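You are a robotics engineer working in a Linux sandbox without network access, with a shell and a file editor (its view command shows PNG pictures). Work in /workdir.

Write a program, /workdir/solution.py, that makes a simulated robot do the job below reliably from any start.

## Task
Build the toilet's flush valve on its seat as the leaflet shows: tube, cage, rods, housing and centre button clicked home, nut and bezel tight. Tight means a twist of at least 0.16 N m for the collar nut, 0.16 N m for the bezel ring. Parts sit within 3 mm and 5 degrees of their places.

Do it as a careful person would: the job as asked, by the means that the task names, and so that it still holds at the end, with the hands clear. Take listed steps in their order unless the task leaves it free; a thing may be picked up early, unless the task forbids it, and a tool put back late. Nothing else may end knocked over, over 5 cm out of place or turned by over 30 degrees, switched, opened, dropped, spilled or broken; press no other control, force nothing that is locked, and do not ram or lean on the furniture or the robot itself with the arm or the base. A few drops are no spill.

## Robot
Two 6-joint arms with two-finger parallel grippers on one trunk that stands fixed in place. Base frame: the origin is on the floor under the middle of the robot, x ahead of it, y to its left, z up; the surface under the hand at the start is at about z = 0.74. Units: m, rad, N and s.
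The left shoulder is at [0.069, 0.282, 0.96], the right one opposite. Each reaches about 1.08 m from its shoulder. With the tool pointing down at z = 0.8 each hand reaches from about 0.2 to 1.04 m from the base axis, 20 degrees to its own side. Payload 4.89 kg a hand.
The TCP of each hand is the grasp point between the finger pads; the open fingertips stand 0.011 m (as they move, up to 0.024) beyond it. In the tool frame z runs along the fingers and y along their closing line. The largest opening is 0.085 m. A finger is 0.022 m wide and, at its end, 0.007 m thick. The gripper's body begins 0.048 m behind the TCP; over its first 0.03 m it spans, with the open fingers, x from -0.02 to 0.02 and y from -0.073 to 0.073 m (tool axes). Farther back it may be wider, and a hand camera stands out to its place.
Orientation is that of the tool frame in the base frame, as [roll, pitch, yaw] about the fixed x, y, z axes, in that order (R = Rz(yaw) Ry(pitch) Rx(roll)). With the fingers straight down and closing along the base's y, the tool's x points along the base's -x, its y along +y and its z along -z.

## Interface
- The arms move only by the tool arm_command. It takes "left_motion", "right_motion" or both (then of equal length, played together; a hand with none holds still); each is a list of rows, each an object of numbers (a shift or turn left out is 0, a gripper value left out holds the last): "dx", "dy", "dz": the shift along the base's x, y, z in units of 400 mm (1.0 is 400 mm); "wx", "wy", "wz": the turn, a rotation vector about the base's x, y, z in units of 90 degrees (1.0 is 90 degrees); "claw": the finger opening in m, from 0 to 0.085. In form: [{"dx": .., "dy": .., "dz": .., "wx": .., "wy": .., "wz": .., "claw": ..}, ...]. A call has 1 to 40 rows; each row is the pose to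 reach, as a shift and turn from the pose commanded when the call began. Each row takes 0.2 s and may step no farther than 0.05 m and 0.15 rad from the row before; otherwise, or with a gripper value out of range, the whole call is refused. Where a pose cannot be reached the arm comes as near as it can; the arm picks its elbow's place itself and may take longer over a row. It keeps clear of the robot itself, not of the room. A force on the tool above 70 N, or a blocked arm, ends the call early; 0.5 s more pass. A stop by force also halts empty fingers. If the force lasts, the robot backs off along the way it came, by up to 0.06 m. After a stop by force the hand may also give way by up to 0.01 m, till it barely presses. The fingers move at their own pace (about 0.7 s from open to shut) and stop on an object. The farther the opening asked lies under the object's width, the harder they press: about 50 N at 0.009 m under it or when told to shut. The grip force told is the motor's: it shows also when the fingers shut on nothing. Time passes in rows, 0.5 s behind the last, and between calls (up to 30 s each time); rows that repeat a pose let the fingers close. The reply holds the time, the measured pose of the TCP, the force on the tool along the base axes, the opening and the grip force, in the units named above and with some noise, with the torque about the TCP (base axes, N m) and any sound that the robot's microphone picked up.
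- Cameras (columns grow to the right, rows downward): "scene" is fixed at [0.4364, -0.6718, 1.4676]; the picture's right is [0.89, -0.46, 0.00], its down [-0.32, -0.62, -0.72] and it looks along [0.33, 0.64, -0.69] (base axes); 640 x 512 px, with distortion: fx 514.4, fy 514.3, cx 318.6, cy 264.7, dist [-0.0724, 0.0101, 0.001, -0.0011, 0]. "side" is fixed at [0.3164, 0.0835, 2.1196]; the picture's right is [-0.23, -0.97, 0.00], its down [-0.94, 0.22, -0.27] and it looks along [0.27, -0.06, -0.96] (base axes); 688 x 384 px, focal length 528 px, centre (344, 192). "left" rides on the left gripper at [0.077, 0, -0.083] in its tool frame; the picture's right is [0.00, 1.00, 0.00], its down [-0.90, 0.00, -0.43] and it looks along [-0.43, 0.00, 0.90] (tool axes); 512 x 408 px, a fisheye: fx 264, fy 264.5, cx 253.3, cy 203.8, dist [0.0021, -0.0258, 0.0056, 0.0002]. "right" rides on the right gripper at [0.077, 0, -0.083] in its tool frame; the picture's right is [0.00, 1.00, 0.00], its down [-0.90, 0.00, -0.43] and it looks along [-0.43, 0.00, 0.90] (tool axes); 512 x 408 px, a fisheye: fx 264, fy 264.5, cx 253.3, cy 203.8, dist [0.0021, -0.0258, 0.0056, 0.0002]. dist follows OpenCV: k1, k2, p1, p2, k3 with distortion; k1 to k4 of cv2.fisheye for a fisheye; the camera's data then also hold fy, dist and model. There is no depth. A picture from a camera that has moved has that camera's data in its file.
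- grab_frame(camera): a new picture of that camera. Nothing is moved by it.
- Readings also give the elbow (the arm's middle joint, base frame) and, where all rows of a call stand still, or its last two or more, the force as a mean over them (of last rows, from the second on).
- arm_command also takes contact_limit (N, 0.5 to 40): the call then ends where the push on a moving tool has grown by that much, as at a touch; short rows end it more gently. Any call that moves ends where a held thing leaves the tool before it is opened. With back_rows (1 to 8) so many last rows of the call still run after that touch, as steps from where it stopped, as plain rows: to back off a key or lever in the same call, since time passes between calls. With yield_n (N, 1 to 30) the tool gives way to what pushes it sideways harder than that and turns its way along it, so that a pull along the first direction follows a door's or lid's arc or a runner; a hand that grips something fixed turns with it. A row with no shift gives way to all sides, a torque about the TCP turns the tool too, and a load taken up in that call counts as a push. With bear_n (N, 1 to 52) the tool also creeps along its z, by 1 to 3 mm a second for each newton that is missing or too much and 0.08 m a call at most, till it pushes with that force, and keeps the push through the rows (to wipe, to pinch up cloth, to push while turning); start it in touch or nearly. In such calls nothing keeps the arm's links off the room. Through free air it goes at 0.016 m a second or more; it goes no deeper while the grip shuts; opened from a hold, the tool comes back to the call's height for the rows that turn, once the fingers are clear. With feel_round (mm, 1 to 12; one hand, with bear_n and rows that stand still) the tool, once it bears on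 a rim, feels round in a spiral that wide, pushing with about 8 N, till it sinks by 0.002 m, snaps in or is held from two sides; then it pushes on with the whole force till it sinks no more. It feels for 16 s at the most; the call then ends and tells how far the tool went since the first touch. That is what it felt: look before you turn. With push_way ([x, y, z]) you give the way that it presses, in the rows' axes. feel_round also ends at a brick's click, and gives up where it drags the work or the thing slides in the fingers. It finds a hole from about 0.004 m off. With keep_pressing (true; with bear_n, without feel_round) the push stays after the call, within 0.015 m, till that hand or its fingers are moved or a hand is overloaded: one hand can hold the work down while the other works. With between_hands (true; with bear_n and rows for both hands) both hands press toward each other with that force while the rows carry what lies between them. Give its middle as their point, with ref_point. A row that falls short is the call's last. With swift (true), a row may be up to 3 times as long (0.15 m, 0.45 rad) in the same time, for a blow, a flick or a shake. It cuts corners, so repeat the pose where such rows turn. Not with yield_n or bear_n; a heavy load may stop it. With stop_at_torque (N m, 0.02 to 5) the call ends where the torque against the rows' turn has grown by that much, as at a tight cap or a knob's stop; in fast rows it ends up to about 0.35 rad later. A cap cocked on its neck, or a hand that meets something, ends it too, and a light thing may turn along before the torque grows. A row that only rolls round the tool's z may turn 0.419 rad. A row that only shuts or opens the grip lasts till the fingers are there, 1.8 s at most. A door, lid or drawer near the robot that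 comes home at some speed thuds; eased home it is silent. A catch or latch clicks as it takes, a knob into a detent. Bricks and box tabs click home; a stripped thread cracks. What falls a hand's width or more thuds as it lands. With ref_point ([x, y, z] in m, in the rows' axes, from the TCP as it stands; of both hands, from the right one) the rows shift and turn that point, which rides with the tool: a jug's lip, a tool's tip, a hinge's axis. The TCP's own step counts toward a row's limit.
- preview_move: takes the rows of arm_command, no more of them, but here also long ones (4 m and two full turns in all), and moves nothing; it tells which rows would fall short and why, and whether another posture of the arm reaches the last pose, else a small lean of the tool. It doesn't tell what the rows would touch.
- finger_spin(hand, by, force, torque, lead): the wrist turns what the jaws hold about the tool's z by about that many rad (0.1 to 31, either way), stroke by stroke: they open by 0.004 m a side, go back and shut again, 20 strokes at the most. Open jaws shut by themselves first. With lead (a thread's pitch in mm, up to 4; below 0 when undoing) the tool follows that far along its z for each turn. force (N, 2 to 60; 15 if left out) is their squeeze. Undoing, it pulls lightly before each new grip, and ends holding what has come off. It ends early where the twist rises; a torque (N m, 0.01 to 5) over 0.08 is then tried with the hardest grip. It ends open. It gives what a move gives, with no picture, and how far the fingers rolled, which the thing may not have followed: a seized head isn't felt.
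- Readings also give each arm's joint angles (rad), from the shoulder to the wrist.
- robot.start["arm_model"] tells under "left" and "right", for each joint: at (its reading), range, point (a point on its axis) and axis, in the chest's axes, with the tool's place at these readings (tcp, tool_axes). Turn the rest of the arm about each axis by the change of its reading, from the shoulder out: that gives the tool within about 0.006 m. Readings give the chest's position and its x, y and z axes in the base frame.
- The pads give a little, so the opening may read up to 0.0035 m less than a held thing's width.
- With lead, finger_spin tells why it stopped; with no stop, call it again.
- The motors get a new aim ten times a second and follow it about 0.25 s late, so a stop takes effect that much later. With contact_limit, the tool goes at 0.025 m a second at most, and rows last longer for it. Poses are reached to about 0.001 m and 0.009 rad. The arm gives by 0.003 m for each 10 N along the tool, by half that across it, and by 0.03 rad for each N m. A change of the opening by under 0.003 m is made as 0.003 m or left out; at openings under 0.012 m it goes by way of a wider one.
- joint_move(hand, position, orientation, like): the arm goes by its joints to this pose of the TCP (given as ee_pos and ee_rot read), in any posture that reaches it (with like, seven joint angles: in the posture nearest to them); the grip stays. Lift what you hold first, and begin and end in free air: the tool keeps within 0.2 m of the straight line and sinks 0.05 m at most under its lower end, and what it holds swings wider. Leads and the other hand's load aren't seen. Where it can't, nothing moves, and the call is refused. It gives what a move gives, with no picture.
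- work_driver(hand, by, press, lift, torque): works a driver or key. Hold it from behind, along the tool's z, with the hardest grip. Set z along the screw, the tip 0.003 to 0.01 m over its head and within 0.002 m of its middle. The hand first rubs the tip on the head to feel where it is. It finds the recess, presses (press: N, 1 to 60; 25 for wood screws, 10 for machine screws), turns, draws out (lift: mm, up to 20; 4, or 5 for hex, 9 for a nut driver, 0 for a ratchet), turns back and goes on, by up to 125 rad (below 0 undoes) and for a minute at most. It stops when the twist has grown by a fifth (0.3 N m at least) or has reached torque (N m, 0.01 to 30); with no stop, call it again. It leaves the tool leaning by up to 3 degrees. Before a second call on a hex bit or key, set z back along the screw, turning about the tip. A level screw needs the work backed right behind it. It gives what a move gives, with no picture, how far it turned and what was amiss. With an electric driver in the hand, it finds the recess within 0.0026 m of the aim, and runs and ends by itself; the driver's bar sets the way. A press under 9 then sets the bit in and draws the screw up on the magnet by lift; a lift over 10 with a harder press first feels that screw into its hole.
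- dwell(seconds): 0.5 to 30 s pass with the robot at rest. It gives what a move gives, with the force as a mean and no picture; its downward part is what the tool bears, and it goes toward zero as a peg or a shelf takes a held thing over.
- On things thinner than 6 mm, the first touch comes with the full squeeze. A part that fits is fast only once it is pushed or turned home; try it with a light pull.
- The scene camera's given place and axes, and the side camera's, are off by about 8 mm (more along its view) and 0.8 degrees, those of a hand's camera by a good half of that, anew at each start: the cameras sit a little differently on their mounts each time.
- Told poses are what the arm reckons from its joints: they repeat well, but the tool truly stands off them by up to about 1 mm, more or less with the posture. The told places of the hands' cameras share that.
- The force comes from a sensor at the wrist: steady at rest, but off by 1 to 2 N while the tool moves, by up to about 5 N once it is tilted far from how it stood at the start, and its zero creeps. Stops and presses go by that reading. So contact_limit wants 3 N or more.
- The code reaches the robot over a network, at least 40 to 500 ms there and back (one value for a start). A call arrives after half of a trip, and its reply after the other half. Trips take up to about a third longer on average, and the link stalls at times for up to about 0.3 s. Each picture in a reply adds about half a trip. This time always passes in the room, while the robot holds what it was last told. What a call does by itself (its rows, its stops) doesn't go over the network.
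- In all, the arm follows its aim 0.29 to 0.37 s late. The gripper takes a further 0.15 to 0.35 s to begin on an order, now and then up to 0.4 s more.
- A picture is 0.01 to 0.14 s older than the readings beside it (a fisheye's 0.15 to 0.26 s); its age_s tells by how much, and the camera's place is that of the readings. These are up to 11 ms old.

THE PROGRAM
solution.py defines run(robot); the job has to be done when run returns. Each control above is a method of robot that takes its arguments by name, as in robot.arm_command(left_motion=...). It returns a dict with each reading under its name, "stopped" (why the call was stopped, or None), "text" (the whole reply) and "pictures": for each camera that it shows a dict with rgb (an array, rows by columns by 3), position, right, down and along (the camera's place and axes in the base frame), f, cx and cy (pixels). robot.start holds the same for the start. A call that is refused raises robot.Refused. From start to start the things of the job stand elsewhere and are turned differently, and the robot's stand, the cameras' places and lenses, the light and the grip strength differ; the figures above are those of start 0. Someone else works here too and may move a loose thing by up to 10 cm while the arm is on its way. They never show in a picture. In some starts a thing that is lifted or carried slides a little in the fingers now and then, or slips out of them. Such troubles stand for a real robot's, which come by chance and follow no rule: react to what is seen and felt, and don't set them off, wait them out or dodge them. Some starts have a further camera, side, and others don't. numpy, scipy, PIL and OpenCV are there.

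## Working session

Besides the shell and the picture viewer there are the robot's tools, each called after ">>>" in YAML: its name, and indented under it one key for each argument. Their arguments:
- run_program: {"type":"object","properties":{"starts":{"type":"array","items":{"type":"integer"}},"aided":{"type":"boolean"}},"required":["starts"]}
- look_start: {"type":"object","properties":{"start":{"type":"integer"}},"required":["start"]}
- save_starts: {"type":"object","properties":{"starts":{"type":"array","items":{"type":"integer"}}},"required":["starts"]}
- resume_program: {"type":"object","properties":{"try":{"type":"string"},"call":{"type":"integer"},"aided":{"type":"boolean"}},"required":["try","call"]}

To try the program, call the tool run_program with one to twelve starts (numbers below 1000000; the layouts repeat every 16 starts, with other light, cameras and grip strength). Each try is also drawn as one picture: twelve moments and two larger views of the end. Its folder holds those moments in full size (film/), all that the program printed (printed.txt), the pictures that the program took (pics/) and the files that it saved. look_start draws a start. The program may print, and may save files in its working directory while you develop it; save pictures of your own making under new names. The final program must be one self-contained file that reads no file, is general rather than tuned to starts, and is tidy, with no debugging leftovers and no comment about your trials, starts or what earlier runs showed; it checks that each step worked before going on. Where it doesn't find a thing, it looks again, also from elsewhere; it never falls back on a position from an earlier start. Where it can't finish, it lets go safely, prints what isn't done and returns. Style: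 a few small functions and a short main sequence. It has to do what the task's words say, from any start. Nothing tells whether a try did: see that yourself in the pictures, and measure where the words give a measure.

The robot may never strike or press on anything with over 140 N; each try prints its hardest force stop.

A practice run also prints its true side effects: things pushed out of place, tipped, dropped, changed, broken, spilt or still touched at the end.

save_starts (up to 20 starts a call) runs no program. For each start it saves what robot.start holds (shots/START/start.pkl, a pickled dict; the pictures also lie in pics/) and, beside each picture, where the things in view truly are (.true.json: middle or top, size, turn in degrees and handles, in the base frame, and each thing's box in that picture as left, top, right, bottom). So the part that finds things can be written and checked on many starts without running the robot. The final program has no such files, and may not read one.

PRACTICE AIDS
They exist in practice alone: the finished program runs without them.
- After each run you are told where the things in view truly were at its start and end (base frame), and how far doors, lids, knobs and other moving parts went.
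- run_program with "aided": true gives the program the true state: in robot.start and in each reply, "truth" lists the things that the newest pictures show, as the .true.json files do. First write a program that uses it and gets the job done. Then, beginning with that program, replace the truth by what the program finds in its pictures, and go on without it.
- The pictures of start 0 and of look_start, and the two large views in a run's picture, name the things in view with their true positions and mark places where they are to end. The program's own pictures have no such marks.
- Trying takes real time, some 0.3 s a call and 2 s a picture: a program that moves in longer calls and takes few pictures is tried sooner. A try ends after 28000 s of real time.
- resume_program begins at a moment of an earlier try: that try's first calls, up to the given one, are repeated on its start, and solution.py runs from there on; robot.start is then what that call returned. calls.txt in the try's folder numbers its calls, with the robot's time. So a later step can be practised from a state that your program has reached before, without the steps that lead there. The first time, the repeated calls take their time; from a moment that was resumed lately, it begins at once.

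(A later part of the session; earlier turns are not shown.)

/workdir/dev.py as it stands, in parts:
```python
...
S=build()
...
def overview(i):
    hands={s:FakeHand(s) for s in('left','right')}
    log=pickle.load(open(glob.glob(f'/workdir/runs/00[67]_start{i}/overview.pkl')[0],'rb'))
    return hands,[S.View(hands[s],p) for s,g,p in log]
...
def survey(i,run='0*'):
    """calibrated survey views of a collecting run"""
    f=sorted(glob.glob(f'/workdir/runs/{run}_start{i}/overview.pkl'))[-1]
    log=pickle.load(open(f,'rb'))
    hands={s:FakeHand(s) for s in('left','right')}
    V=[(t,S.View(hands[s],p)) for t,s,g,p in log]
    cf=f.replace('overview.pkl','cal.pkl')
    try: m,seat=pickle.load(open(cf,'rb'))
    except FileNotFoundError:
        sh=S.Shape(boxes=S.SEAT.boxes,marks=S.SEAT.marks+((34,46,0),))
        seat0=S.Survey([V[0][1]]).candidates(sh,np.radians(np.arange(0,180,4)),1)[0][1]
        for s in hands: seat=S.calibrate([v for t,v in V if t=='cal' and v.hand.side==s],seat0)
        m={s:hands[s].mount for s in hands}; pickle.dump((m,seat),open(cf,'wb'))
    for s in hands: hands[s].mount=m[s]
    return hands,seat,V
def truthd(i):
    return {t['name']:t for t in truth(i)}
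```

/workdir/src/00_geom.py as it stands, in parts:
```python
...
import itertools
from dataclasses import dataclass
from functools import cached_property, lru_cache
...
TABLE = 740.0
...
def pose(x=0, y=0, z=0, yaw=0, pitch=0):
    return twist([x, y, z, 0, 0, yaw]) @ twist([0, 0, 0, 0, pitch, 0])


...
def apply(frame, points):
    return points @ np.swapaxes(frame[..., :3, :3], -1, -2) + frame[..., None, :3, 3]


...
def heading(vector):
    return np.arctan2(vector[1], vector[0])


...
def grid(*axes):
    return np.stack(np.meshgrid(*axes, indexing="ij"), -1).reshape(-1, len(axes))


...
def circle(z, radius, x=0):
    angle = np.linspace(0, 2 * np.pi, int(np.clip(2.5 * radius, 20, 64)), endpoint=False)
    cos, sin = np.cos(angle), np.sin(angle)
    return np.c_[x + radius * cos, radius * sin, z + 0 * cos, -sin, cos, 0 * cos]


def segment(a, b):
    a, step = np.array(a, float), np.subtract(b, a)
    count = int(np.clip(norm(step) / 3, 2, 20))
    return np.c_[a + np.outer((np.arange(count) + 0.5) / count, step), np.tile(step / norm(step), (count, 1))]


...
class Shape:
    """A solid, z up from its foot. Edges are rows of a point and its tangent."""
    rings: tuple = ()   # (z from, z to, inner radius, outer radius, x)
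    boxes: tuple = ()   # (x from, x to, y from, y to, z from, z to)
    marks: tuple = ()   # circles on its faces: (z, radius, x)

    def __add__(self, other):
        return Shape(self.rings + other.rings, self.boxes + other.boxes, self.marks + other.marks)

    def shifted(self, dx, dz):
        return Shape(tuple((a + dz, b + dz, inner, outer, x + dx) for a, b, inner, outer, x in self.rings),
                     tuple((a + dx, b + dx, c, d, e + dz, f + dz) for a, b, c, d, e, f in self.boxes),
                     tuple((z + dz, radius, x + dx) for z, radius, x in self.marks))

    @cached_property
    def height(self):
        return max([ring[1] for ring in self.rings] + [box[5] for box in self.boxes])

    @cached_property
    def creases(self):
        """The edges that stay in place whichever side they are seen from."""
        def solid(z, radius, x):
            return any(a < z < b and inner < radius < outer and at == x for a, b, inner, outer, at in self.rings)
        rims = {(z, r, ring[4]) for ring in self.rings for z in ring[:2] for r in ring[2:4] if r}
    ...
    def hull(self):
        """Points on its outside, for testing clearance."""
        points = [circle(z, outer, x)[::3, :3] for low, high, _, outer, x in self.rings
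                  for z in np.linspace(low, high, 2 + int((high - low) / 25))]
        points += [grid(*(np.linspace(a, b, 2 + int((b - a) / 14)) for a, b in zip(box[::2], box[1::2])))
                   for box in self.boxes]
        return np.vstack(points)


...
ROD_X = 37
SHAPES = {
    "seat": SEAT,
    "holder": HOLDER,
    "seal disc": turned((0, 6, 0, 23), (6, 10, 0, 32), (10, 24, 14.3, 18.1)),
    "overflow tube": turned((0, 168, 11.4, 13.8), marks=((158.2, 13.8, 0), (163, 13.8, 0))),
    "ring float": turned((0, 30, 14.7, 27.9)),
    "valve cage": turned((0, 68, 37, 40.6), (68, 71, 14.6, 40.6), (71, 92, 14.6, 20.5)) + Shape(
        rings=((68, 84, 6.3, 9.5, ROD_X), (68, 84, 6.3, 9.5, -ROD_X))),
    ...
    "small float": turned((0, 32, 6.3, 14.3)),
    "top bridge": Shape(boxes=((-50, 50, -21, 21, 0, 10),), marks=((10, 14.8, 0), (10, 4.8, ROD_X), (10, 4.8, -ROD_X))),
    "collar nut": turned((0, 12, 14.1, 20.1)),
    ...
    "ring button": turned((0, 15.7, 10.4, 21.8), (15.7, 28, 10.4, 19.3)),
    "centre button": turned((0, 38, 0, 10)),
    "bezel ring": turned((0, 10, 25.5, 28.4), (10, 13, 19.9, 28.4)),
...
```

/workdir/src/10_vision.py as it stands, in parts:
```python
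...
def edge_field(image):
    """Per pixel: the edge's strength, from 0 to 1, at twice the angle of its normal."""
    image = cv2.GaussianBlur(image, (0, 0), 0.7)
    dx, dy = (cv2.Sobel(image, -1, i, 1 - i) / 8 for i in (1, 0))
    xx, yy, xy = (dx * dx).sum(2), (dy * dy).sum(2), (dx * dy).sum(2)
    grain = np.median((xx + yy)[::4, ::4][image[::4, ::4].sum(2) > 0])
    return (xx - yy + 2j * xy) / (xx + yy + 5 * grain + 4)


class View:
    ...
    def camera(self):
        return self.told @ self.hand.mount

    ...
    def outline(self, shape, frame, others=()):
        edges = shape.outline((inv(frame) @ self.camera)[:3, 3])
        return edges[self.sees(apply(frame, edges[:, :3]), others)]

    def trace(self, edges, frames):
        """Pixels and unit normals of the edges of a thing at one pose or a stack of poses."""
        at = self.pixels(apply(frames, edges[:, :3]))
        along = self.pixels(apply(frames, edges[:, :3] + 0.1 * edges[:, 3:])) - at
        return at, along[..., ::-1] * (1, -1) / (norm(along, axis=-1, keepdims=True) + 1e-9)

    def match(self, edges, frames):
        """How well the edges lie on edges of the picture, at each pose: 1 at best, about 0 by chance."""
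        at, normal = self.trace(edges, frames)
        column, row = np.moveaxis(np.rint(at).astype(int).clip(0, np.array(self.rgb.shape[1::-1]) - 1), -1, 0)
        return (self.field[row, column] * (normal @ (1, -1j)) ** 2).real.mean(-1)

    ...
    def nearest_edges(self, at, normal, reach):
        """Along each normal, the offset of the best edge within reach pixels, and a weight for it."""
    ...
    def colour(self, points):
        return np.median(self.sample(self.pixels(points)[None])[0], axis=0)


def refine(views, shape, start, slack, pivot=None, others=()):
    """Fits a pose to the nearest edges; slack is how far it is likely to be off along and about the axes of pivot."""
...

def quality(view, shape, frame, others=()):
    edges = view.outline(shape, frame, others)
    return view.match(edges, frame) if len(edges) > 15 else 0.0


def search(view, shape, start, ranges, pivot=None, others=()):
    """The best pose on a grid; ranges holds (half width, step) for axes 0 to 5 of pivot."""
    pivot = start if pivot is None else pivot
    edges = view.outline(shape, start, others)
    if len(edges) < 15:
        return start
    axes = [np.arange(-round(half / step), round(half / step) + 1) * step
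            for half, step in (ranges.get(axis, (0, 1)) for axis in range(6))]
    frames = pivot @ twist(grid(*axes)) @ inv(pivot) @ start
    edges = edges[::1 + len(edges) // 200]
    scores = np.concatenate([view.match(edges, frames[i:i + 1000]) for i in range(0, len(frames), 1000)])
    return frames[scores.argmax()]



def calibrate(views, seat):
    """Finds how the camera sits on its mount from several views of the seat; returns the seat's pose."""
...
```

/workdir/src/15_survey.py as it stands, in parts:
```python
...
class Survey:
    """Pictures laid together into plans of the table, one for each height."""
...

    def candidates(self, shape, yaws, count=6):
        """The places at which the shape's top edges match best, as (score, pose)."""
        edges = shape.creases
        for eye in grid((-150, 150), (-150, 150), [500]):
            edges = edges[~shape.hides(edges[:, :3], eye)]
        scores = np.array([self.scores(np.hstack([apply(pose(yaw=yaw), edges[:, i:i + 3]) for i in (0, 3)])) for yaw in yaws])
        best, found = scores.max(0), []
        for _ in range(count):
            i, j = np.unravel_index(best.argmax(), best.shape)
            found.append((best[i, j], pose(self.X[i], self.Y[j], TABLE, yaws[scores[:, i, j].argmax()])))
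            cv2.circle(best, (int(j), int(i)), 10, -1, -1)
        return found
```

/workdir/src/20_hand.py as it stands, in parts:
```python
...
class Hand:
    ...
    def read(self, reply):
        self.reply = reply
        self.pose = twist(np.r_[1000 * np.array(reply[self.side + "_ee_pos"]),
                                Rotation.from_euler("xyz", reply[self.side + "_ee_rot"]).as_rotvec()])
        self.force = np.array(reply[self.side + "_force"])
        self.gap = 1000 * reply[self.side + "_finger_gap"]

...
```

View /workdir/tmp/a.png

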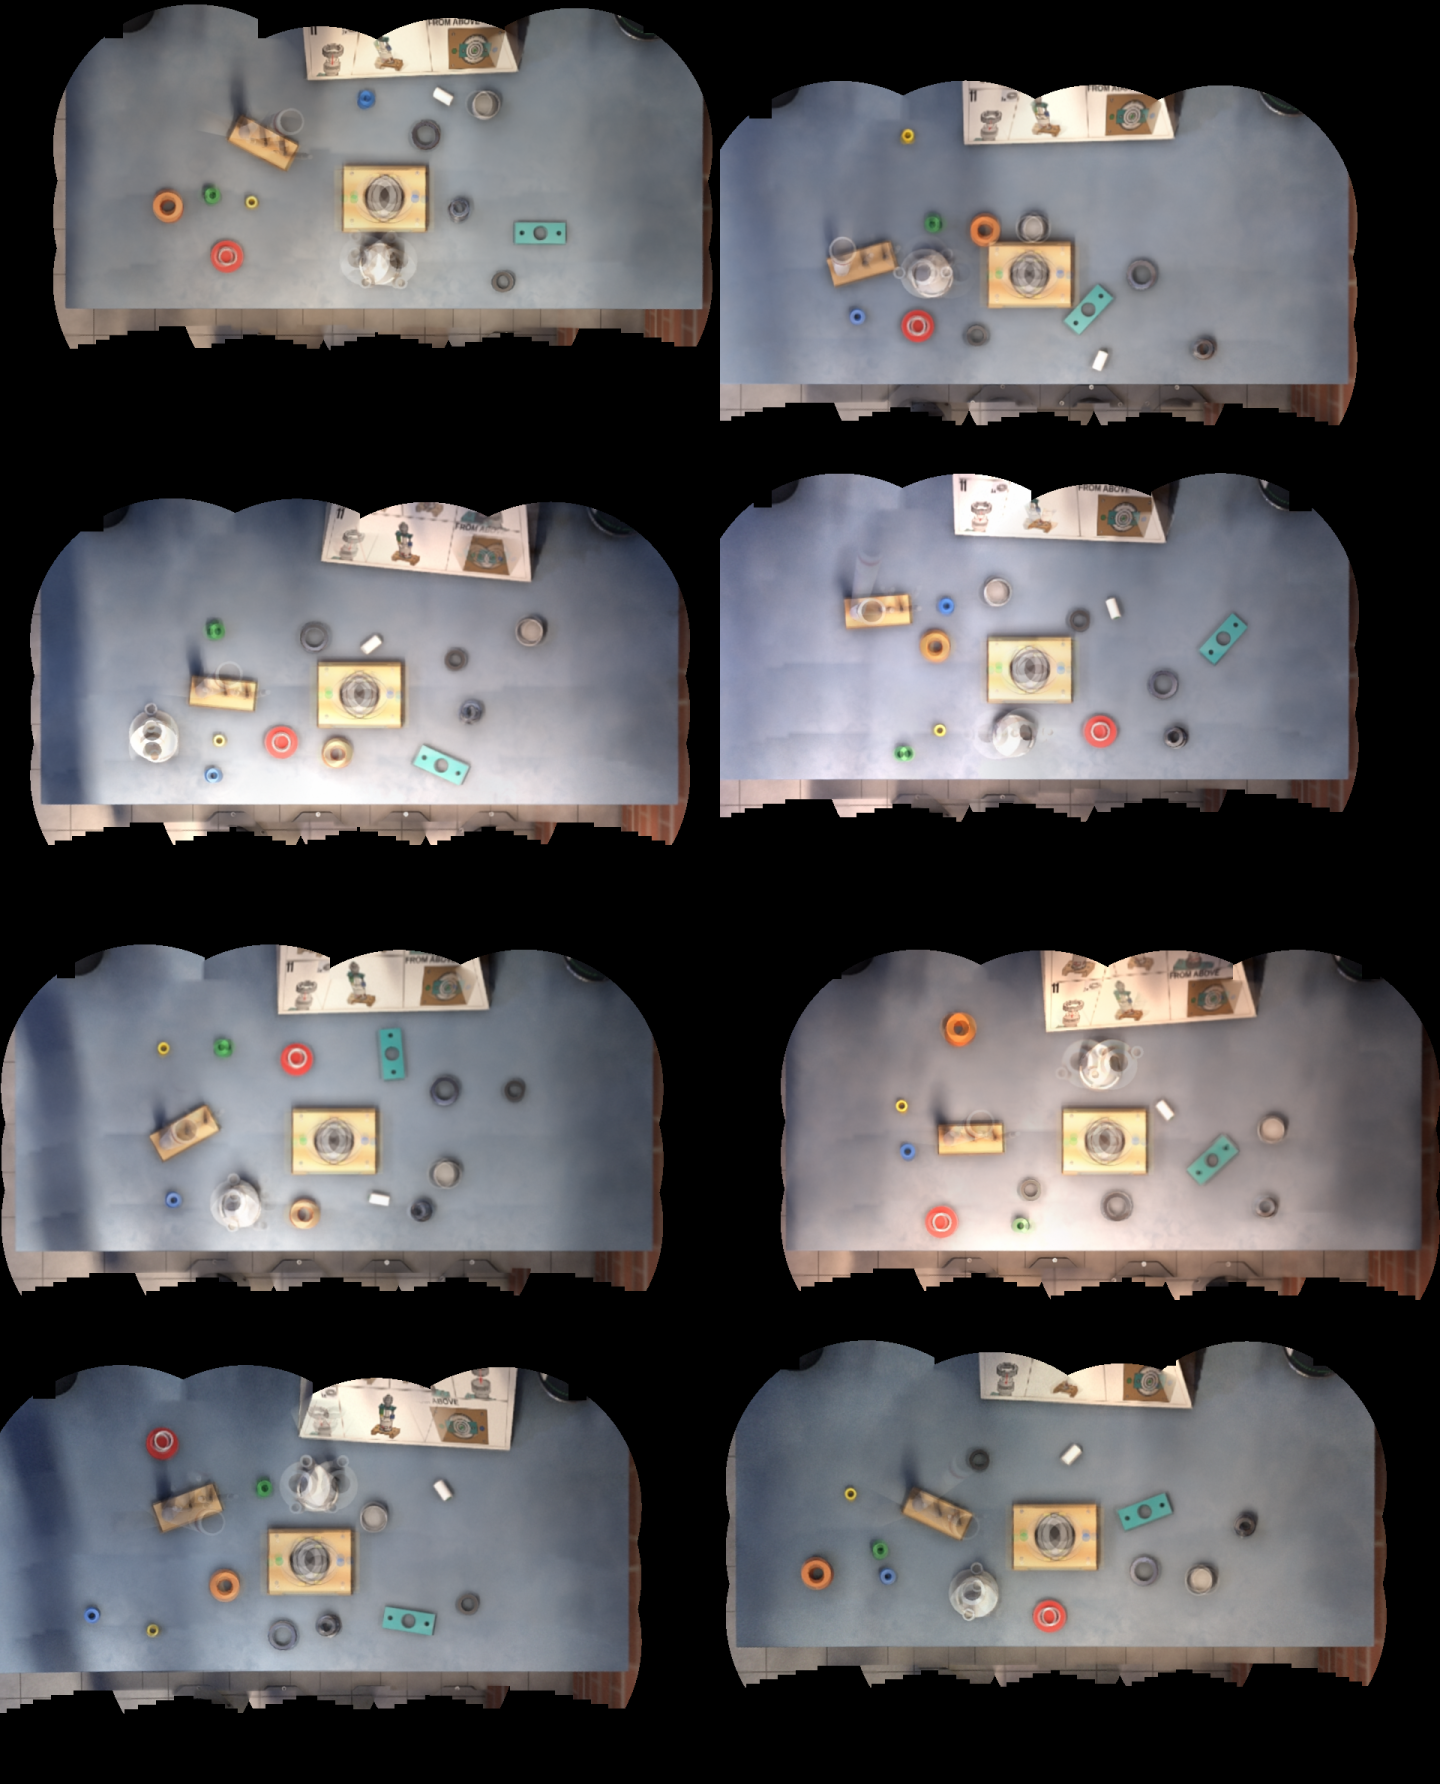

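```bash
cd /workdir
cat > tmp/t2.py <<'E'
import sys; sys.path.insert(0,'/workdir')
from dev import *
np.set_printoptions(suppress=True,linewidth=200)
res={}
for i in range(8):
    hands,seat,V=survey(i); T=truthd(i); t0=time.time()
    views=[v for t,v in V if t=='survey']
    sv=S.Survey(views)
    for n,sh in S.SHAPES.items():
        if n not in T or n=='centre button': continue
        yaws=np.radians(np.arange(0,180,5)) if n in('top bridge','valve cage') else [0]
        c=sv.candidates(sh,yaws,6); tp=1000*np.array(T[n]['centre'][:2])
        if n=='overflow tube': continue
        rows=[]
        for s,p in c:
            near=[v for v in views if np.linalg.norm(v.camera[:2,3]-p[:2,3])<230]
            if not near: continue
            p=S.refine(near,sh,p,(1.5,1.5,0,0,0,0.05*(len(yaws)>1)))
            q=np.mean([S.quality(v,sh,p) for v in near])
            who=min(T,key=lambda k:np.linalg.norm(1000*np.array(T[k]['centre'][:2])-p[:2,3]))
            d=np.linalg.norm(1000*np.array(T[who]['centre'][:2])-p[:2,3])
            rows.append((s,q,who if d<25 else '-',d,np.linalg.norm(p[:2,3]-tp)<4))
        res.setdefault(n,[]).append(rows)
    print(i,time.time()-t0)
for n,R in res.items():
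    print(n)
    for rows in R:
        tr=[r for r in rows if r[4]]; fa=sorted([r for r in rows if not r[4]],key=lambda r:-r[1])[:1]
        print('   ',['%.2f %.2f d%.1f'%(r[0],r[1],r[3]) for r in tr],['%.2f %.2f %s'%r[:3] for r in fa],end='')
        if R.index(rows)%2: print()
E
python tmp/t2.py
```

```text
0 11.837663888931274
1 11.574626684188843
2 11.845367431640625
3 12.258907318115234
4 12.132154703140259
5 12.088317155838013
6 11.7627854347229
7 12.363003492355347
seal disc
    ['0.93 0.93 d0.2'] ['0.75 0.71 ring float']    ['0.94 0.95 d1.0'] ['0.61 0.58 button housing']
    ['0.91 0.73 d0.6'] ['0.58 0.57 button housing']    ['0.89 0.63 d1.5'] ['0.67 0.56 ring float']
    ['0.89 0.92 d1.3'] ['0.54 0.53 bezel ring']    ['0.90 0.92 d0.2'] ['0.52 0.57 bezel ring']
    ['0.82 0.78 d1.5'] ['0.59 0.54 bezel ring']    ['0.90 0.91 d1.8'] ['0.61 0.46 button housing']
ring float
    ['0.92 0.91 d0.1'] ['0.69 0.66 seal disc']    ['0.91 0.83 d0.8'] ['0.68 0.65 seal disc']
    ['0.87 0.80 d0.8'] ['0.73 0.62 button housing']    ['0.90 0.86 d1.2'] ['0.77 0.69 seal disc']
    ['0.89 0.83 d1.1'] ['0.73 0.62 seal disc']    ['0.87 0.90 d0.1'] ['0.64 0.52 button housing']
    ['0.88 0.61 d0.8'] ['0.69 0.52 button housing']    ['0.91 0.60 d1.4'] ['0.62 0.58 seal disc']
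valve cage
    ['0.64 0.67 d0.4'] ['0.25 0.25 ring float']    ['0.82 0.81 d1.9'] ['0.27 0.25 valve cage']
    ['0.68 0.48 d0.6'] ['0.26 0.19 -']    ['0.39 0.55 d0.5'] ['0.32 0.25 seal disc']
    ['0.59 0.64 d1.1'] ['0.30 0.28 ring float']    ['0.67 0.74 d1.0'] ['0.32 0.30 seal disc']
    ['0.65 0.59 d1.1'] ['0.30 0.22 -']    ['0.75 0.54 d0.4'] ['0.23 0.15 -']
slider weight
    ['0.79 0.82 d0.4'] ['0.65 0.52 seal disc']    ['0.90 0.62 d1.2'] ['0.67 0.65 seal disc']
    ['0.79 0.56 d0.2'] ['0.54 0.56 top bridge']    ['0.85 0.86 d0.5'] ['0.53 0.52 top bridge']
    ['0.88 0.80 d1.1'] ['0.66 0.65 seal disc']    ['0.88 0.60 d0.7'] ['0.75 0.59 stop collar']
    ['0.84 0.51 d1.8'] ['0.61 0.58 seal disc']    ['0.88 0.64 d0.8'] ['0.70 0.54 stop collar']
stop collar
    ['0.90 0.64 d0.2'] ['0.44 0.49 -']    ['0.83 0.85 d2.0'] ['0.62 0.52 seal disc']
    ['0.84 0.59 d0.4'] ['0.50 0.36 seal disc']    ['0.88 0.79 d1.0'] ['0.67 0.53 slider weight']
    ['0.81 0.76 d1.4'] ['0.60 0.51 seal disc']    ['0.91 0.91 d0.7'] ['0.43 0.36 centre button']
    ['0.78 0.59 d2.2'] ['0.41 0.42 -']    ['0.91 0.91 d0.3'] ['0.68 0.36 slider weight']
small float
    ['0.85 0.63 d0.9'] ['0.58 0.59 seal disc']    ['0.88 0.84 d1.9'] ['0.57 0.63 seal disc']
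    ['0.87 0.85 d0.6'] ['0.63 0.56 ring float']    ['0.85 0.41 d1.0'] ['0.65 0.61 slider weight']
    ['0.84 0.86 d1.4'] ['0.59 0.58 seal disc']    ['0.69 0.48 d0.6'] ['0.80 0.51 slider weight']
    ['0.75 0.77 d1.2'] ['0.56 0.56 seal disc']    ['0.82 0.58 d0.9'] ['0.48 0.42 stop collar']
top bridge
    ['0.88 0.72 d1.5'] ['0.35 0.44 -']    ['0.82 0.63 d0.7'] ['0.31 0.42 -']
    ['0.84 0.93 d0.4'] ['0.25 0.29 -']    ['0.85 0.91 d1.0'] ['0.32 0.42 -']
    ['0.84 0.88 d1.0'] ['0.27 0.42 -']    ['0.78 0.82 d0.3'] ['0.30 0.44 -']
    ['0.86 0.73 d0.9'] ['0.37 0.48 -']    ['0.83 0.70 d1.6'] ['0.24 0.37 -']
collar nut
    ['0.74 0.54 d1.4'] ['0.55 0.53 bezel ring']    ['0.68 0.73 d1.9'] ['0.82 0.72 seal disc']
    ['0.77 0.76 d0.4'] ['0.58 0.61 bezel ring']    ['0.73 0.78 d1.3'] ['0.80 0.56 seal disc']
    ['0.71 0.77 d1.4'] ['0.79 0.70 seal disc']    ['0.72 0.51 d1.0'] ['0.55 0.56 bezel ring']
    ['0.72 0.60 d0.8'] ['0.56 0.58 button housing']    ['0.60 0.69 d0.2'] ['0.79 0.69 seal disc']
button housing
    ['0.80 0.77 d0.3'] ['0.61 0.64 ring float']    ['0.84 0.84 d0.9'] ['0.69 0.64 seal disc']
    ['0.84 0.82 d0.3'] ['0.53 0.51 ring float']    ['0.78 0.81 d0.8'] ['0.59 0.57 seal disc']
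    ['0.78 0.60 d1.8'] ['0.70 0.70 seal disc']    ['0.74 0.74 d1.1'] ['0.57 0.53 ring float']
    ['0.78 0.85 d0.4'] ['0.63 0.57 seal disc']    ['0.84 0.64 d1.6'] ['0.67 0.64 seal disc']
ring button
    ['0.61 0.35 d0.5'] ['0.50 0.56 ring float']    ['0.65 0.58 d0.5'] ['0.78 0.73 seal disc']
    ['0.60 0.35 d0.8'] ['0.56 0.52 button housing']    ['0.65 0.56 d1.0'] ['0.54 0.54 button housing']
    ['0.72 0.56 d1.6'] ['0.51 0.68 collar nut']    ['0.64 0.49 d0.9'] ['0.52 0.44 ring float']
    ['0.63 0.56 d1.9'] ['0.53 0.55 button housing']    ['0.52 0.54 d1.9'] ['0.74 0.61 seal disc']
bezel ring
    ['0.73 0.74 d0.9'] ['0.75 0.72 seal disc']    ['0.70 0.74 d0.4'] ['0.74 0.76 seal disc']
    ['0.73 0.80 d0.9'] ['0.58 0.62 collar nut']    ['0.70 0.48 d0.6'] ['0.64 0.64 button housing']
    ['0.70 0.72 d1.1'] ['0.76 0.70 seal disc']    ['0.75 0.80 d0.3'] ['0.64 0.67 button housing']
    ['0.74 0.70 d1.3'] ['0.62 0.65 seal disc']    ['0.69 0.62 d1.5'] ['0.69 0.70 seal disc']
```

```bash
cd /workdir; python - <<'E'
s=open('src/15_survey.py').read()
a=s.index('    def candidates(')
s=s[:a]+'''    def candidates(self, shape, rest, yaws, count=6):
        """The places at which a shape that rests in this way matches best, as (score, pose)."""
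        edges = shape.outline(inv(rest) [:3] @ (0, 0, 300, 1))
        scores = np.array([self.scores(np.c_[apply(frame, edges[:, :3]), edges[:, 3:] @ frame[:3, :3].T])
                           for frame in (pose(yaw=yaw) @ rest for yaw in yaws)])
        best, found = scores.max(0), []
        for _ in range(count):
            i, j = np.unravel_index(best.argmax(), best.shape)
            found.append((best[i, j], pose(self.X[i], self.Y[j], TABLE, yaws[scores[:, i, j].argmax()]) @ rest))
            cv2.circle(best, (int(j), int(i)), 10, -1, -1)
        return found
'''
s=s.replace("inv(rest) [:3]","inv(rest)[:3]")
open('src/15_survey.py','w').write(s)
E
sed -i 's/candidates(sh,np.radians/candidates(sh,np.eye(4),np.radians/' dev.py
cat > tmp/t2.py <<'E'
import sys; sys.path.insert(0,'/workdir')
from dev import *
np.set_printoptions(suppress=True,linewidth=200)
mode=sys.argv[1]
def ef(image):
    image = cv2.GaussianBlur(image, (0, 0), 0.7)
    dx, dy = (cv2.Sobel(image, -1, i, 1 - i) / 8 for i in (1, 0))
    xx, yy, xy = (dx * dx).sum(2), (dy * dy).sum(2), (dx * dy).sum(2)
    power=xx+yy
    grain = np.median(power[::4, ::4][image[::4, ::4].sum(2) > 0])
    peak=cv2.dilate(power,np.ones((3,3)))
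    if mode=='a': return (xx - yy + 2j * xy) / (power + 5 * grain + 4)
    if mode=='b': return (xx - yy + 2j * xy) / (peak + 5 * grain + 4)
    if mode=='c': return (xx - yy + 2j * xy) / (np.sqrt(peak*power) + 5 * grain + 10)
S.edge_field=ef
res={};col={}
for i in range(8):
    hands,seat,V=survey(i); T=truthd(i); t0=time.time()
    if 'parts holder' in T: T['holder']=T['parts holder']
    views=[v for t,v in V if t=='survey']
    sv=S.Survey(views)
    for n,sh in S.SHAPES.items():
        if n not in T or n=='overflow tube': continue
        rest=np.eye(4)
        yaws=np.radians(np.arange(0,180,5)) if n in('top bridge','valve cage','holder','centre button') else [0]
        if n=='centre button': rest=S.pose(-19,0,10,0,np.pi/2)
        c=sv.candidates(sh,rest,yaws,6); tp=1000*np.array(T[n]['centre'][:2])
        rows=[]
        for s,p in c:
            p=p@np.linalg.inv(rest)
            who=min(T,key=lambda k:np.linalg.norm(1000*np.array(T[k]['centre'][:2])-p[:2,3]))
            d=np.linalg.norm(1000*np.array(T[who]['centre'][:2])-p[:2,3])
            rows.append((s,who[-6:] if d<25 else '-',np.linalg.norm(p[:2,3]-tp)<4))
        res.setdefault(n,[]).append(rows)
for n,R in res.items():
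    print(n.ljust(15),' | '.join('%.2f/%.2f %s'%(max([r[0] for r in rows if r[2]]+[0]),*[r for r in rows if not r[2]][0][:2]) for rows in R))
E
(python tmp/t2.py b > tmp/b.txt &  python tmp/t2.py c > tmp/c.txt; wait); cat tmp/b.txt; echo; cat tmp/c.txt
```

```text
seal disc       0.71/0.38  float | 0.73/0.35 ousing | 0.67/0.32 ousing | 0.65/0.33  float | 0.66/0.36  float | 0.67/0.33 ousing | 0.57/0.34 l ring | 0.66/0.35  float
ring float      0.65/0.35 l disc | 0.61/0.41 ousing | 0.58/0.43 ousing | 0.58/0.41 l disc | 0.58/0.36 l disc | 0.51/0.37 l disc | 0.52/0.37 ousing | 0.61/0.37 ousing
valve cage      0.34/0.18 ousing | 0.50/0.18 w tube | 0.42/0.15 - | 0.23/0.20 l disc | 0.35/0.18 button | 0.34/0.21 l disc | 0.31/0.16 - | 0.48/0.15 -
slider weight   0.44/0.34 l disc | 0.56/0.37 l disc | 0.49/0.40 bridge | 0.54/0.36 l disc | 0.54/0.34 bridge | 0.66/0.38 l disc | 0.46/0.34  float | 0.51/0.37 l disc
stop collar     0.51/0.26 button | 0.46/0.26 l disc | 0.46/0.31 bridge | 0.47/0.29 weight | 0.49/0.26 weight | 0.60/0.34 weight | 0.36/0.29 weight | 0.60/0.28 l disc
small float     0.51/0.34 weight | 0.54/0.36  float | 0.51/0.39  float | 0.54/0.37 weight | 0.50/0.38  float | 0.44/0.47 weight | 0.46/0.35 weight | 0.51/0.35  float
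top bridge      0.73/0.23 - | 0.61/0.22 - | 0.66/0.20 - | 0.66/0.21 - | 0.72/0.26 - | 0.55/0.23 - | 0.72/0.27 - | 0.65/0.18 -
collar nut      0.42/0.38 l disc | 0.47/0.41 l disc | 0.54/0.48 l disc | 0.50/0.56 l disc | 0.54/0.50 l disc | 0.51/0.52 l disc | 0.50/0.40 l disc | 0.41/0.41 l disc
button housing  0.44/0.35 l disc | 0.53/0.37 l disc | 0.51/0.33 l disc | 0.46/0.35 l disc | 0.45/0.37 l disc | 0.41/0.35 l disc | 0.47/0.32 l disc | 0.51/0.36 l disc
ring button     0.32/0.35 l disc | 0.40/0.37 l disc | 0.32/0.34 ousing | 0.36/0.34 l disc | 0.39/0.41 ar nut | 0.31/0.35 l disc | 0.33/0.32 ousing | 0.33/0.40 l disc
centre button   0.47/0.29 - | 0.44/0.29 - | 0.44/0.31 - | 0.45/0.36 - | 0.42/0.31 - | 0.43/0.29 - | 0.41/0.30 - | 0.45/0.28 -
bezel ring      0.44/0.43 l disc | 0.45/0.52 ar nut | 0.50/0.46 l disc | 0.46/0.48 l disc | 0.49/0.50 l disc | 0.55/0.45 l disc | 0.48/0.40 ousing | 0.45/0.42 l disc
holder          0.60/0.43 - | 0.60/0.48 - | 0.63/0.45 - | 0.65/0.44 - | 0.58/0.40 - | 0.40/0.38 - | 0.52/0.44 -

seal disc       0.78/0.48  float | 0.80/0.44  float | 0.74/0.40  float | 0.73/0.43  float | 0.74/0.45  float | 0.75/0.40 ousing | 0.65/0.43 l ring | 0.74/0.46  float
ring float      0.72/0.45 l disc | 0.68/0.49 ousing | 0.63/0.51 ousing | 0.64/0.50 l disc | 0.64/0.46 l disc | 0.59/0.45 l disc | 0.60/0.44 ousing | 0.66/0.45 ousing
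valve cage      0.40/0.20 ousing | 0.57/0.23 w tube | 0.49/0.18 - | 0.27/0.24 l disc | 0.40/0.21 button | 0.42/0.25 l disc | 0.38/0.19 - | 0.55/0.17 -
slider weight   0.48/0.40 l disc | 0.62/0.43 l disc | 0.54/0.44 bridge | 0.61/0.41 l disc | 0.60/0.39 l disc | 0.71/0.43 collar | 0.53/0.41  float | 0.57/0.44 collar
stop collar     0.57/0.32 l disc | 0.52/0.34 weight | 0.53/0.35 - | 0.55/0.36 weight | 0.56/0.34 weight | 0.68/0.44 weight | 0.44/0.37 weight | 0.68/0.34 l disc
small float     0.58/0.40 weight | 0.58/0.40  float | 0.55/0.43  float | 0.58/0.42 weight | 0.54/0.42  float | 0.50/0.56 weight | 0.51/0.40 weight | 0.57/0.39  float
top bridge      0.79/0.26 - | 0.69/0.25 - | 0.74/0.21 - | 0.73/0.24 - | 0.76/0.27 - | 0.64/0.25 - | 0.77/0.30 - | 0.72/0.20 -
collar nut      0.51/0.48 l disc | 0.53/0.52 l disc | 0.61/0.56 l disc | 0.57/0.64 l disc | 0.59/0.58 l disc | 0.58/0.58 l disc | 0.56/0.47 l disc | 0.46/0.51 l disc
button housing  0.54/0.45 l disc | 0.62/0.47 l disc | 0.61/0.42 l disc | 0.55/0.45 l disc | 0.54/0.47 l disc | 0.50/0.43 l disc | 0.57/0.40 l disc | 0.60/0.48 l disc
ring button     0.39/0.46 l disc | 0.46/0.47 l disc | 0.37/0.43 l disc | 0.42/0.44 l disc | 0.45/0.48 ar nut | 0.38/0.45 l disc | 0.40/0.39 l disc | 0.37/0.50 l disc
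centre button   0.50/0.31 - | 0.48/0.33 - | 0.48/0.32 - | 0.49/0.37 - | 0.47/0.32 - | 0.48/0.29 - | 0.47/0.30 - | 0.50/0.29 -
bezel ring      0.53/0.51 l disc | 0.52/0.57 ar nut | 0.58/0.54 l disc | 0.54/0.57 l disc | 0.56/0.59 l disc | 0.62/0.53 l disc | 0.56/0.48 ousing | 0.52/0.51 l disc
holder          0.66/0.47 - | 0.66/0.51 - | 0.69/0.49 - | 0.70/0.48 - | 0.64/0.45 - | 0.47/0.42 - | 0.59/0.49 -
```

```bash
cd /workdir; python - <<'E'
s=open('src/10_vision.py').read()
s=s.replace('''        """How well the edges lie on edges of the picture, at each pose: 1 at best, about 0 by chance."""''','''        """How well each edge lies on an edge of the picture, at each pose: 1 at best, about 0 by chance."""''')
s=s.replace("** 2).real.mean(-1)","** 2).real")
a=s.index('def quality('); b=s.index('def search(')
s=s[:a]+'''def quality(views, shape, frame, others=()):
    """The share of the outline that lies right on edges of the pictures."""
    hits = [np.zeros(5)]
    for view in views:
        edges = view.outline(shape, frame, others)
        if len(edges):
            offsets = view.nearest_edges(*view.trace(edges, frame), 1.5)[:, 0]
            hits.append(view.match(edges, frame) * np.exp(-(offsets / 0.9) ** 2))
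    return np.concatenate(hits).mean()


'''+s[b:]
s=s.replace("view.match(edges, frames[i:i + 1000]) for","view.match(edges, frames[i:i + 1000]).mean(1) for")
s=s.replace("(xx + yy + 5 * grain + 4)","(xx + yy + 5 * grain + 10)")
open('src/10_vision.py','w').write(s)
E
cat > tmp/t2.py <<'E'
import sys; sys.path.insert(0,'/workdir')
from dev import *
np.set_printoptions(suppress=True,linewidth=200)
res={};col={}
for i in map(int,sys.argv[1:]):
    hands,seat,V=survey(i); T=truthd(i); t0=time.time()
    if 'parts holder' in T: T['holder']=T['parts holder']
    views=[v for t,v in V if t=='survey']
    sv=S.Survey(views)
    for n,sh in S.SHAPES.items():
        if n not in T or n=='overflow tube': continue
        rest=np.eye(4)
        yaws=np.radians(np.arange(0,180,5)) if n in('top bridge','valve cage','holder','centre button') else [0]
        if n=='centre button': rest=S.pose(-19,0,10,0,np.pi/2)
        c=sv.candidates(sh,rest,yaws,6); tp=1000*np.array(T[n]['centre'][:2])
        rows=[]
        for s,p in c:
            near=sorted(views,key=lambda v:np.linalg.norm(v.camera[:2,3]+(50,0)-p[:2,3]))[:3]
            pv=p@np.linalg.inv(rest)
            p=S.refine(near,sh,p,(1.5,1.5,0,0,0,0.05*(len(yaws)>1)),pv,[(S.SEAT,seat)])
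            s=S.quality(near,sh,p,[(S.SEAT,seat)])
            if len(yaws)==1 or n=='top bridge':
                r=sh.rings[-1] if sh.rings else (0,10,17,19)
                if n=='seal disc': r=(0,10,22,28)
                pts=S.apply(p,S.circle(r[1],(r[2]+r[3])/2)[:,:3]); cc=np.median([v.colour(pts) for v in near],axis=0)
            else: cc=np.zeros(3)
            p=p@np.linalg.inv(rest)
            who=min(T,key=lambda k:np.linalg.norm(1000*np.array(T[k]['centre'][:2])-p[:2,3]))
            d=np.linalg.norm(1000*np.array(T[who]['centre'][:2])-p[:2,3])
            rows.append((s,who[-6:] if d<25 else '-',np.linalg.norm(p[:2,3]-tp)<4,cc))
        rows.sort(key=lambda r:-r[0])
        res.setdefault(n,[]).append(rows)
for n,R in res.items():
    print(n.ljust(15),' | '.join('%.2f/%.2f %s'%(max([r[0] for r in rows if r[2]]+[0]),*[r for r in rows if not r[2]][0][:2]) for rows in R),[[int(x) for x in r[3]] for rows in R for r in rows if r[2]])
E
(python tmp/t2.py 0 1 2 3 > tmp/b.txt &  python tmp/t2.py 4 5 6 7 > tmp/c.txt; wait); cat tmp/b.txt; echo; cat tmp/c.txt
```

```text
seal disc       0.75/0.30  float | 0.77/0.26 ousing | 0.74/0.27 ousing | 0.70/0.29 l ring [[224, 90, 76], [204, 70, 64], [254, 135, 124], [234, 99, 92]]
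ring float      0.72/0.30 l ring | 0.73/0.31 l disc | 0.67/0.34 ousing | 0.67/0.31 ousing [[206, 111, 53], [231, 137, 72], [254, 254, 208], [254, 197, 109]]
valve cage      0.47/0.11 - | 0.65/0.10 w tube | 0.53/0.10 - | 0.30/0.11 - [[0, 0, 0], [0, 0, 0], [0, 0, 0], [0, 0, 0]]
slider weight   0.59/0.41 l disc | 0.71/0.44 bridge | 0.67/0.43 l disc | 0.69/0.42 l disc [[84, 136, 198], [94, 142, 217], [162, 220, 255], [112, 173, 254]]
stop collar     0.66/0.26 l disc | 0.70/0.27 weight | 0.56/0.24 weight | 0.52/0.26 l disc [[225, 214, 138], [222, 186, 72], [255, 254, 207], [255, 253, 144]]
small float     0.73/0.38  float | 0.73/0.40 bridge | 0.76/0.39  float | 0.69/0.41 weight [[123, 183, 106], [100, 159, 101], [114, 205, 124], [179, 253, 166]]
top bridge      0.66/0.17 - | 0.85/0.18 - | 0.78/0.20 - | 0.79/0.20 - [[102, 180, 170], [101, 181, 174], [181, 246, 230], [82, 159, 160]]
collar nut      0.57/0.35 l ring | 0.56/0.38 l disc | 0.64/0.40 l disc | 0.62/0.37 l disc [[84, 76, 70], [94, 92, 100], [75, 65, 63], [68, 61, 64]]
button housing  0.52/0.29  float | 0.67/0.22 l disc | 0.62/0.26 l disc | 0.60/0.27 l disc [[175, 163, 153], [192, 181, 178], [177, 161, 155], [248, 238, 235]]
ring button     0.39/0.31 ar nut | 0.41/0.29 ar nut | 0.35/0.33 ousing | 0.43/0.31 l disc [[101, 92, 85], [124, 92, 73], [190, 181, 194], [48, 35, 36]]
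centre button   0.45/0.30 - | 0.44/0.34 - | 0.51/0.30 de rod | 0.56/0.32 de rod [[0, 0, 0], [0, 0, 0], [0, 0, 0], [0, 0, 0]]
bezel ring      0.54/0.35 l disc | 0.48/0.39 ar nut | 0.52/0.36 l disc | 0.58/0.34 ousing [[77, 67, 67], [129, 106, 104], [80, 77, 87], [147, 136, 135]]
holder          0.66/0.47 - | 0.60/0.69 - | 0.62/0.53 - [[0, 0, 0], [0, 0, 0], [0, 0, 0]]

holder          0.64/0.51 - | 0.54/0.51 - | 0.32/0.43 - | 0.47/0.63 - [[0, 0, 0], [0, 0, 0], [0, 0, 0], [0, 0, 0]]
seal disc       0.66/0.26 l ring | 0.75/0.30 l ring | 0.56/0.32 l ring | 0.66/0.27  float [[234, 84, 76], [254, 112, 97], [181, 57, 54], [217, 88, 76]]
ring float      0.68/0.30 l disc | 0.67/0.28 l disc | 0.65/0.29 l ring | 0.73/0.29 l ring [[253, 232, 181], [254, 156, 75], [229, 131, 68], [207, 118, 66]]
valve cage      0.43/0.11 holder | 0.50/0.10 l disc | 0.43/0.11 l ring | 0.49/0.12 - [[0, 0, 0], [0, 0, 0], [0, 0, 0], [0, 0, 0]]
slider weight   0.63/0.38 l disc | 0.77/0.38 l disc | 0.53/0.35 l disc | 0.59/0.44  float [[127, 168, 235], [87, 129, 197], [79, 125, 203], [89, 135, 198]]
stop collar     0.59/0.25 weight | 0.68/0.24 weight | 0.43/0.31 weight | 0.66/0.27 l disc [[187, 148, 62], [254, 237, 113], [231, 217, 132], [206, 185, 78]]
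small float     0.69/0.39  float | 0.61/0.56 weight | 0.50/0.43 weight | 0.72/0.35 weight [[104, 189, 112], [192, 254, 158], [88, 161, 95], [92, 168, 97]]
top bridge      0.73/0.21 - | 0.55/0.18 - | 0.77/0.18 - | 0.76/0.15 - [[81, 162, 160], [122, 173, 158], [100, 172, 167], [64, 128, 124]]
collar nut      0.60/0.32 l ring | 0.64/0.34 l ring | 0.59/0.34 l ring | 0.51/0.36 l disc [[55, 53, 57], [136, 110, 100], [84, 79, 79], [58, 54, 51]]
button housing  0.52/0.28 l disc | 0.49/0.26 l disc | 0.56/0.25 l ring | 0.62/0.22 button [[168, 161, 157], [195, 172, 158], [178, 170, 167], [204, 186, 172]]
ring button     0.38/0.29 ar nut | 0.33/0.29 l disc | 0.38/0.28 ousing | 0.40/0.29 l disc [[102, 95, 93], [159, 133, 121], [134, 128, 135], [81, 69, 75]]
centre button   0.47/0.27 - | 0.40/0.31 de rod | 0.55/0.29 - | 0.58/0.29 - [[0, 0, 0], [0, 0, 0], [0, 0, 0], [0, 0, 0]]
bezel ring      0.52/0.37 ar nut | 0.52/0.34 ar nut | 0.48/0.34 ousing | 0.49/0.32 l disc [[70, 70, 87], [127, 111, 112], [109, 105, 104], [132, 118, 108]]
```

```bash
cd /workdir; cat runs/008_start0/calls.txt | head -8 | cut -c1-250; python - <<'E'
s=open('src/00_geom.py').read()
a=s.index('    @cached_property\n    def hull(')
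s=s[:a]+'''    def distance(self, points):
        """How far each point lies outside; below 0 inside."""
        beyond = [np.maximum(box[::2] - points, points - box[1::2]) for box in self.boxes]
        for low, high, inner, outer, x in self.rings:
            radius, z = np.hypot(points[:, 0] - x, points[:, 1]), points[:, 2]
            beyond.append(np.c_[np.maximum(radius - outer, (inner or -outer) - radius), np.maximum(low - z, z - high)])
        return np.min([norm(np.maximum(d, 0), axis=1) + np.minimum(d.max(1), 0) for d in beyond], axis=0)

    @cached_property
    def radius(self):
        return norm(self.hull[:, :2], axis=1).max()

'''+s[a:]
s=s.replace('''        points = [circle(z, outer, x)[::3, :3] for low, high, _, outer, x in self.rings
                  for z in np.linspace(low, high, 2 + int((high - low) / 25))]
        points += [grid(*(np.linspace(a, b, 2 + int((b - a) / 14)) for a, b in zip(box[::2], box[1::2])))
                   for box in self.boxes]
''','''        points = [circle(z, outer, x)[::2, :3] for low, high, _, outer, x in self.rings
                  for z in np.linspace(low, high, 2 + int((high - low) / 25))]
        points += [grid(*(np.linspace(a, b, min(2 + int((b - a) / 16), 9)) for a, b in zip(box[::2], box[1::2])))
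                   for box in self.boxes]
''')
s=s.replace('''    marks: tuple = ()   # circles on its faces: (z, radius, x)
''','''    marks: tuple = ()   # circles on its faces: (z, radius, x)
''')
s=s.replace("from dataclasses import dataclass","import re\nfrom dataclasses import dataclass")
open('src/00_geom.py','w').write(s)
E
cat > src/05_parts.py <<'E'


# ---------------------------------------------------------------- the leaflet

@dataclass(frozen=True)
class Part:
    name: str
    mate: str               # what it goes into or over
    foot: float             # height of its foot over the table once it is home
    width: float            # where it is gripped
    floor: float            # the fingertips stay this far over its foot
    joint: str = "rests"    # or "clicks" or "screws"
    x: float = 0            # its place toward the green dot
    leans: tuple = (0, -0.2, 0.2, -0.4)

    @property
    def shape(self):
        return SHAPES[self.name]


PARTS = (
    Part("seal disc", "seat", 43, 36.2, 11.5),
    Part("overflow tube", "seal disc", 53, 27.6, 135, "clicks"),
    Part("ring float", "overflow tube", 67, 55.8, 4, leans=(1.0, 0.68)),
    Part("valve cage", "overflow tube", 43, 41, 73, "clicks", leans=(0.62, 0.7, -0.62)),
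    Part("first rod", "valve cage", 112, 11.8, 49, "clicks", ROD_X),
    Part("second rod", "valve cage", 112, 11.8, 49, "clicks", -ROD_X),
    Part("slider weight", "second rod", 127, 28.6, 9, x=-ROD_X),
    Part("stop collar", "first rod", 127, 21.8, 5, x=ROD_X),
    Part("small float", "first rod", 143, 28.6, 14, x=ROD_X),
    Part("top bridge", "overflow tube", 181, 42, 2),
    Part("collar nut", "overflow tube", 191, 40.2, 4.5, "screws"),
    Part("button housing", "overflow tube", 208, 51, 15, "clicks"),
    Part("ring button", "button housing", 225, 38.6, 17.5),
    Part("centre button", "ring button", 225, 20, 29.5, "clicks", leans=(np.pi / 2, 1.35, 1.8)),
    Part("bezel ring", "ring button", 230, 56.8, 2.5, "screws"),
)
IN_HOLDER = {"overflow tube": 42, "second rod": -6, "first rod": -48}
TWO_ENDED = ("seat", "holder", "valve cage", "top bridge")
COLOURS = {"seal disc": (2, -1, -1), "ring float": (1, 0, -1), "slider weight": (-1, 0, 1), "stop collar": (2, 1, -3),
           "small float": (-1, 2, -1), "top bridge": (-2, 1, 1)}
E
python - <<'E'
s=open('/workdir/src/15_survey.py').read()
s+='''
    def near(self, frame, count=3):
        return sorted(self.views, key=lambda view: norm((view.camera - frame)[:2, 3] + (50, 0)))[:count]

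    def leaflet(self, seat):
        """The pose of the leaflet's lower edge, which lies across the table behind the seat."""
        edge = Shape(boxes=((0, 0.1, -200, 200, 0, 1),))
        edges = np.vstack([segment((0, y, 1), (0, y + 50, 1)) for y in range(-200, 200, 50)])
        yaws = np.arange(-0.2, 0.21, 0.01)
        scores = np.array([self.scores(np.c_[apply(pose(yaw=yaw), edges[:, :3]), apply(pose(yaw=yaw), edges[:, 3:])]) for yaw in yaws])
        scores[:, abs(self.X - seat[0, 3] - 270) > 80] = 0
        k, i, j = np.unravel_index(scores.argmax(), scores.shape)
        return scores[k, i, j], pose(self.X[i], self.Y[j], TABLE, yaws[k])
'''
open('/workdir/src/15_survey.py','w').write(s)
E
cat > tmp/t2.py <<'E'
import sys; sys.path.insert(0,'/workdir')
from dev import *
np.set_printoptions(suppress=True,linewidth=200)
for i in range(8):
    hands,seat,V=survey(i); T=truthd(i); t0=time.time()
    sv=S.Survey([v for t,v in V if t=='survey'])
    s,p=sv.leaflet(seat); L=T['leaflet']; y=np.radians(L['yaw']+90)
    e=1000*np.array(L['centre'][:2])-500*L['size'][1]*np.array([np.cos(y),np.sin(y)])
    print(round(float(s),2),p[:2,3],round(np.degrees(S.heading(p[:,0])),1),e.round(),L['yaw']+90,L['size'],(np.linalg.inv(p)@[*e,740,1])[0].round(1),time.time()-t0)
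E
python tmp/t2.py
```

```text
1 3.5 s arm_command
2 8.1 s arm_command
3 13.6 s arm_command
4 13.8 s grab_frame
5 19.2 s arm_command
6 19.3 s grab_frame
7 24.9 s arm_command
8 25.0 s grab_frameTraceback (most recent call last):
  File "/workdir/tmp/t2.py", line 7, in <module>
    s,p=sv.leaflet(seat); L=T['leaflet']; y=np.radians(L['yaw']+90)
                            ~^^^^^^^^^^^
KeyError: 'leaflet'
```

```bash
cd /workdir; sed -i "s/L=T\['leaflet'\]/L=T.get('leaflet',dict(yaw=-90,centre=[0,0],size=[0,0]))/" tmp/t2.py; python tmp/t2.py
```

```text
0.88 [ 975.5 -105. ] 2.3 [0. 0.] 0 [0, 0] -970.5 2.7585201263427734
0.88 [843.5  16.5] 1.7 [0. 0.] 0 [0, 0] -843.6 2.7309157848358154
0.9 [ 875.  -130.5] -5.7 [0. 0.] 0 [0, 0] -883.7 2.5246834754943848
0.88 [941.   34.5] -2.3 [0. 0.] 0 [0, 0] -938.9 2.3510589599609375
0.89 [887.  -52.5] 1.1 [0. 0.] 0 [0, 0] -885.8 2.3597114086151123
0.9 [ 860. -135.] 4.0 [0. 0.] 0 [0, 0] -848.5 2.3177785873413086
0.89 [914. -90.] -4.0 [0. 0.] 0 [0, 0] -918.1 2.2637031078338623
0.84 [995.  -19.5] -2.9 [0. 0.] 0 [0, 0] -994.7 2.3929800987243652
```

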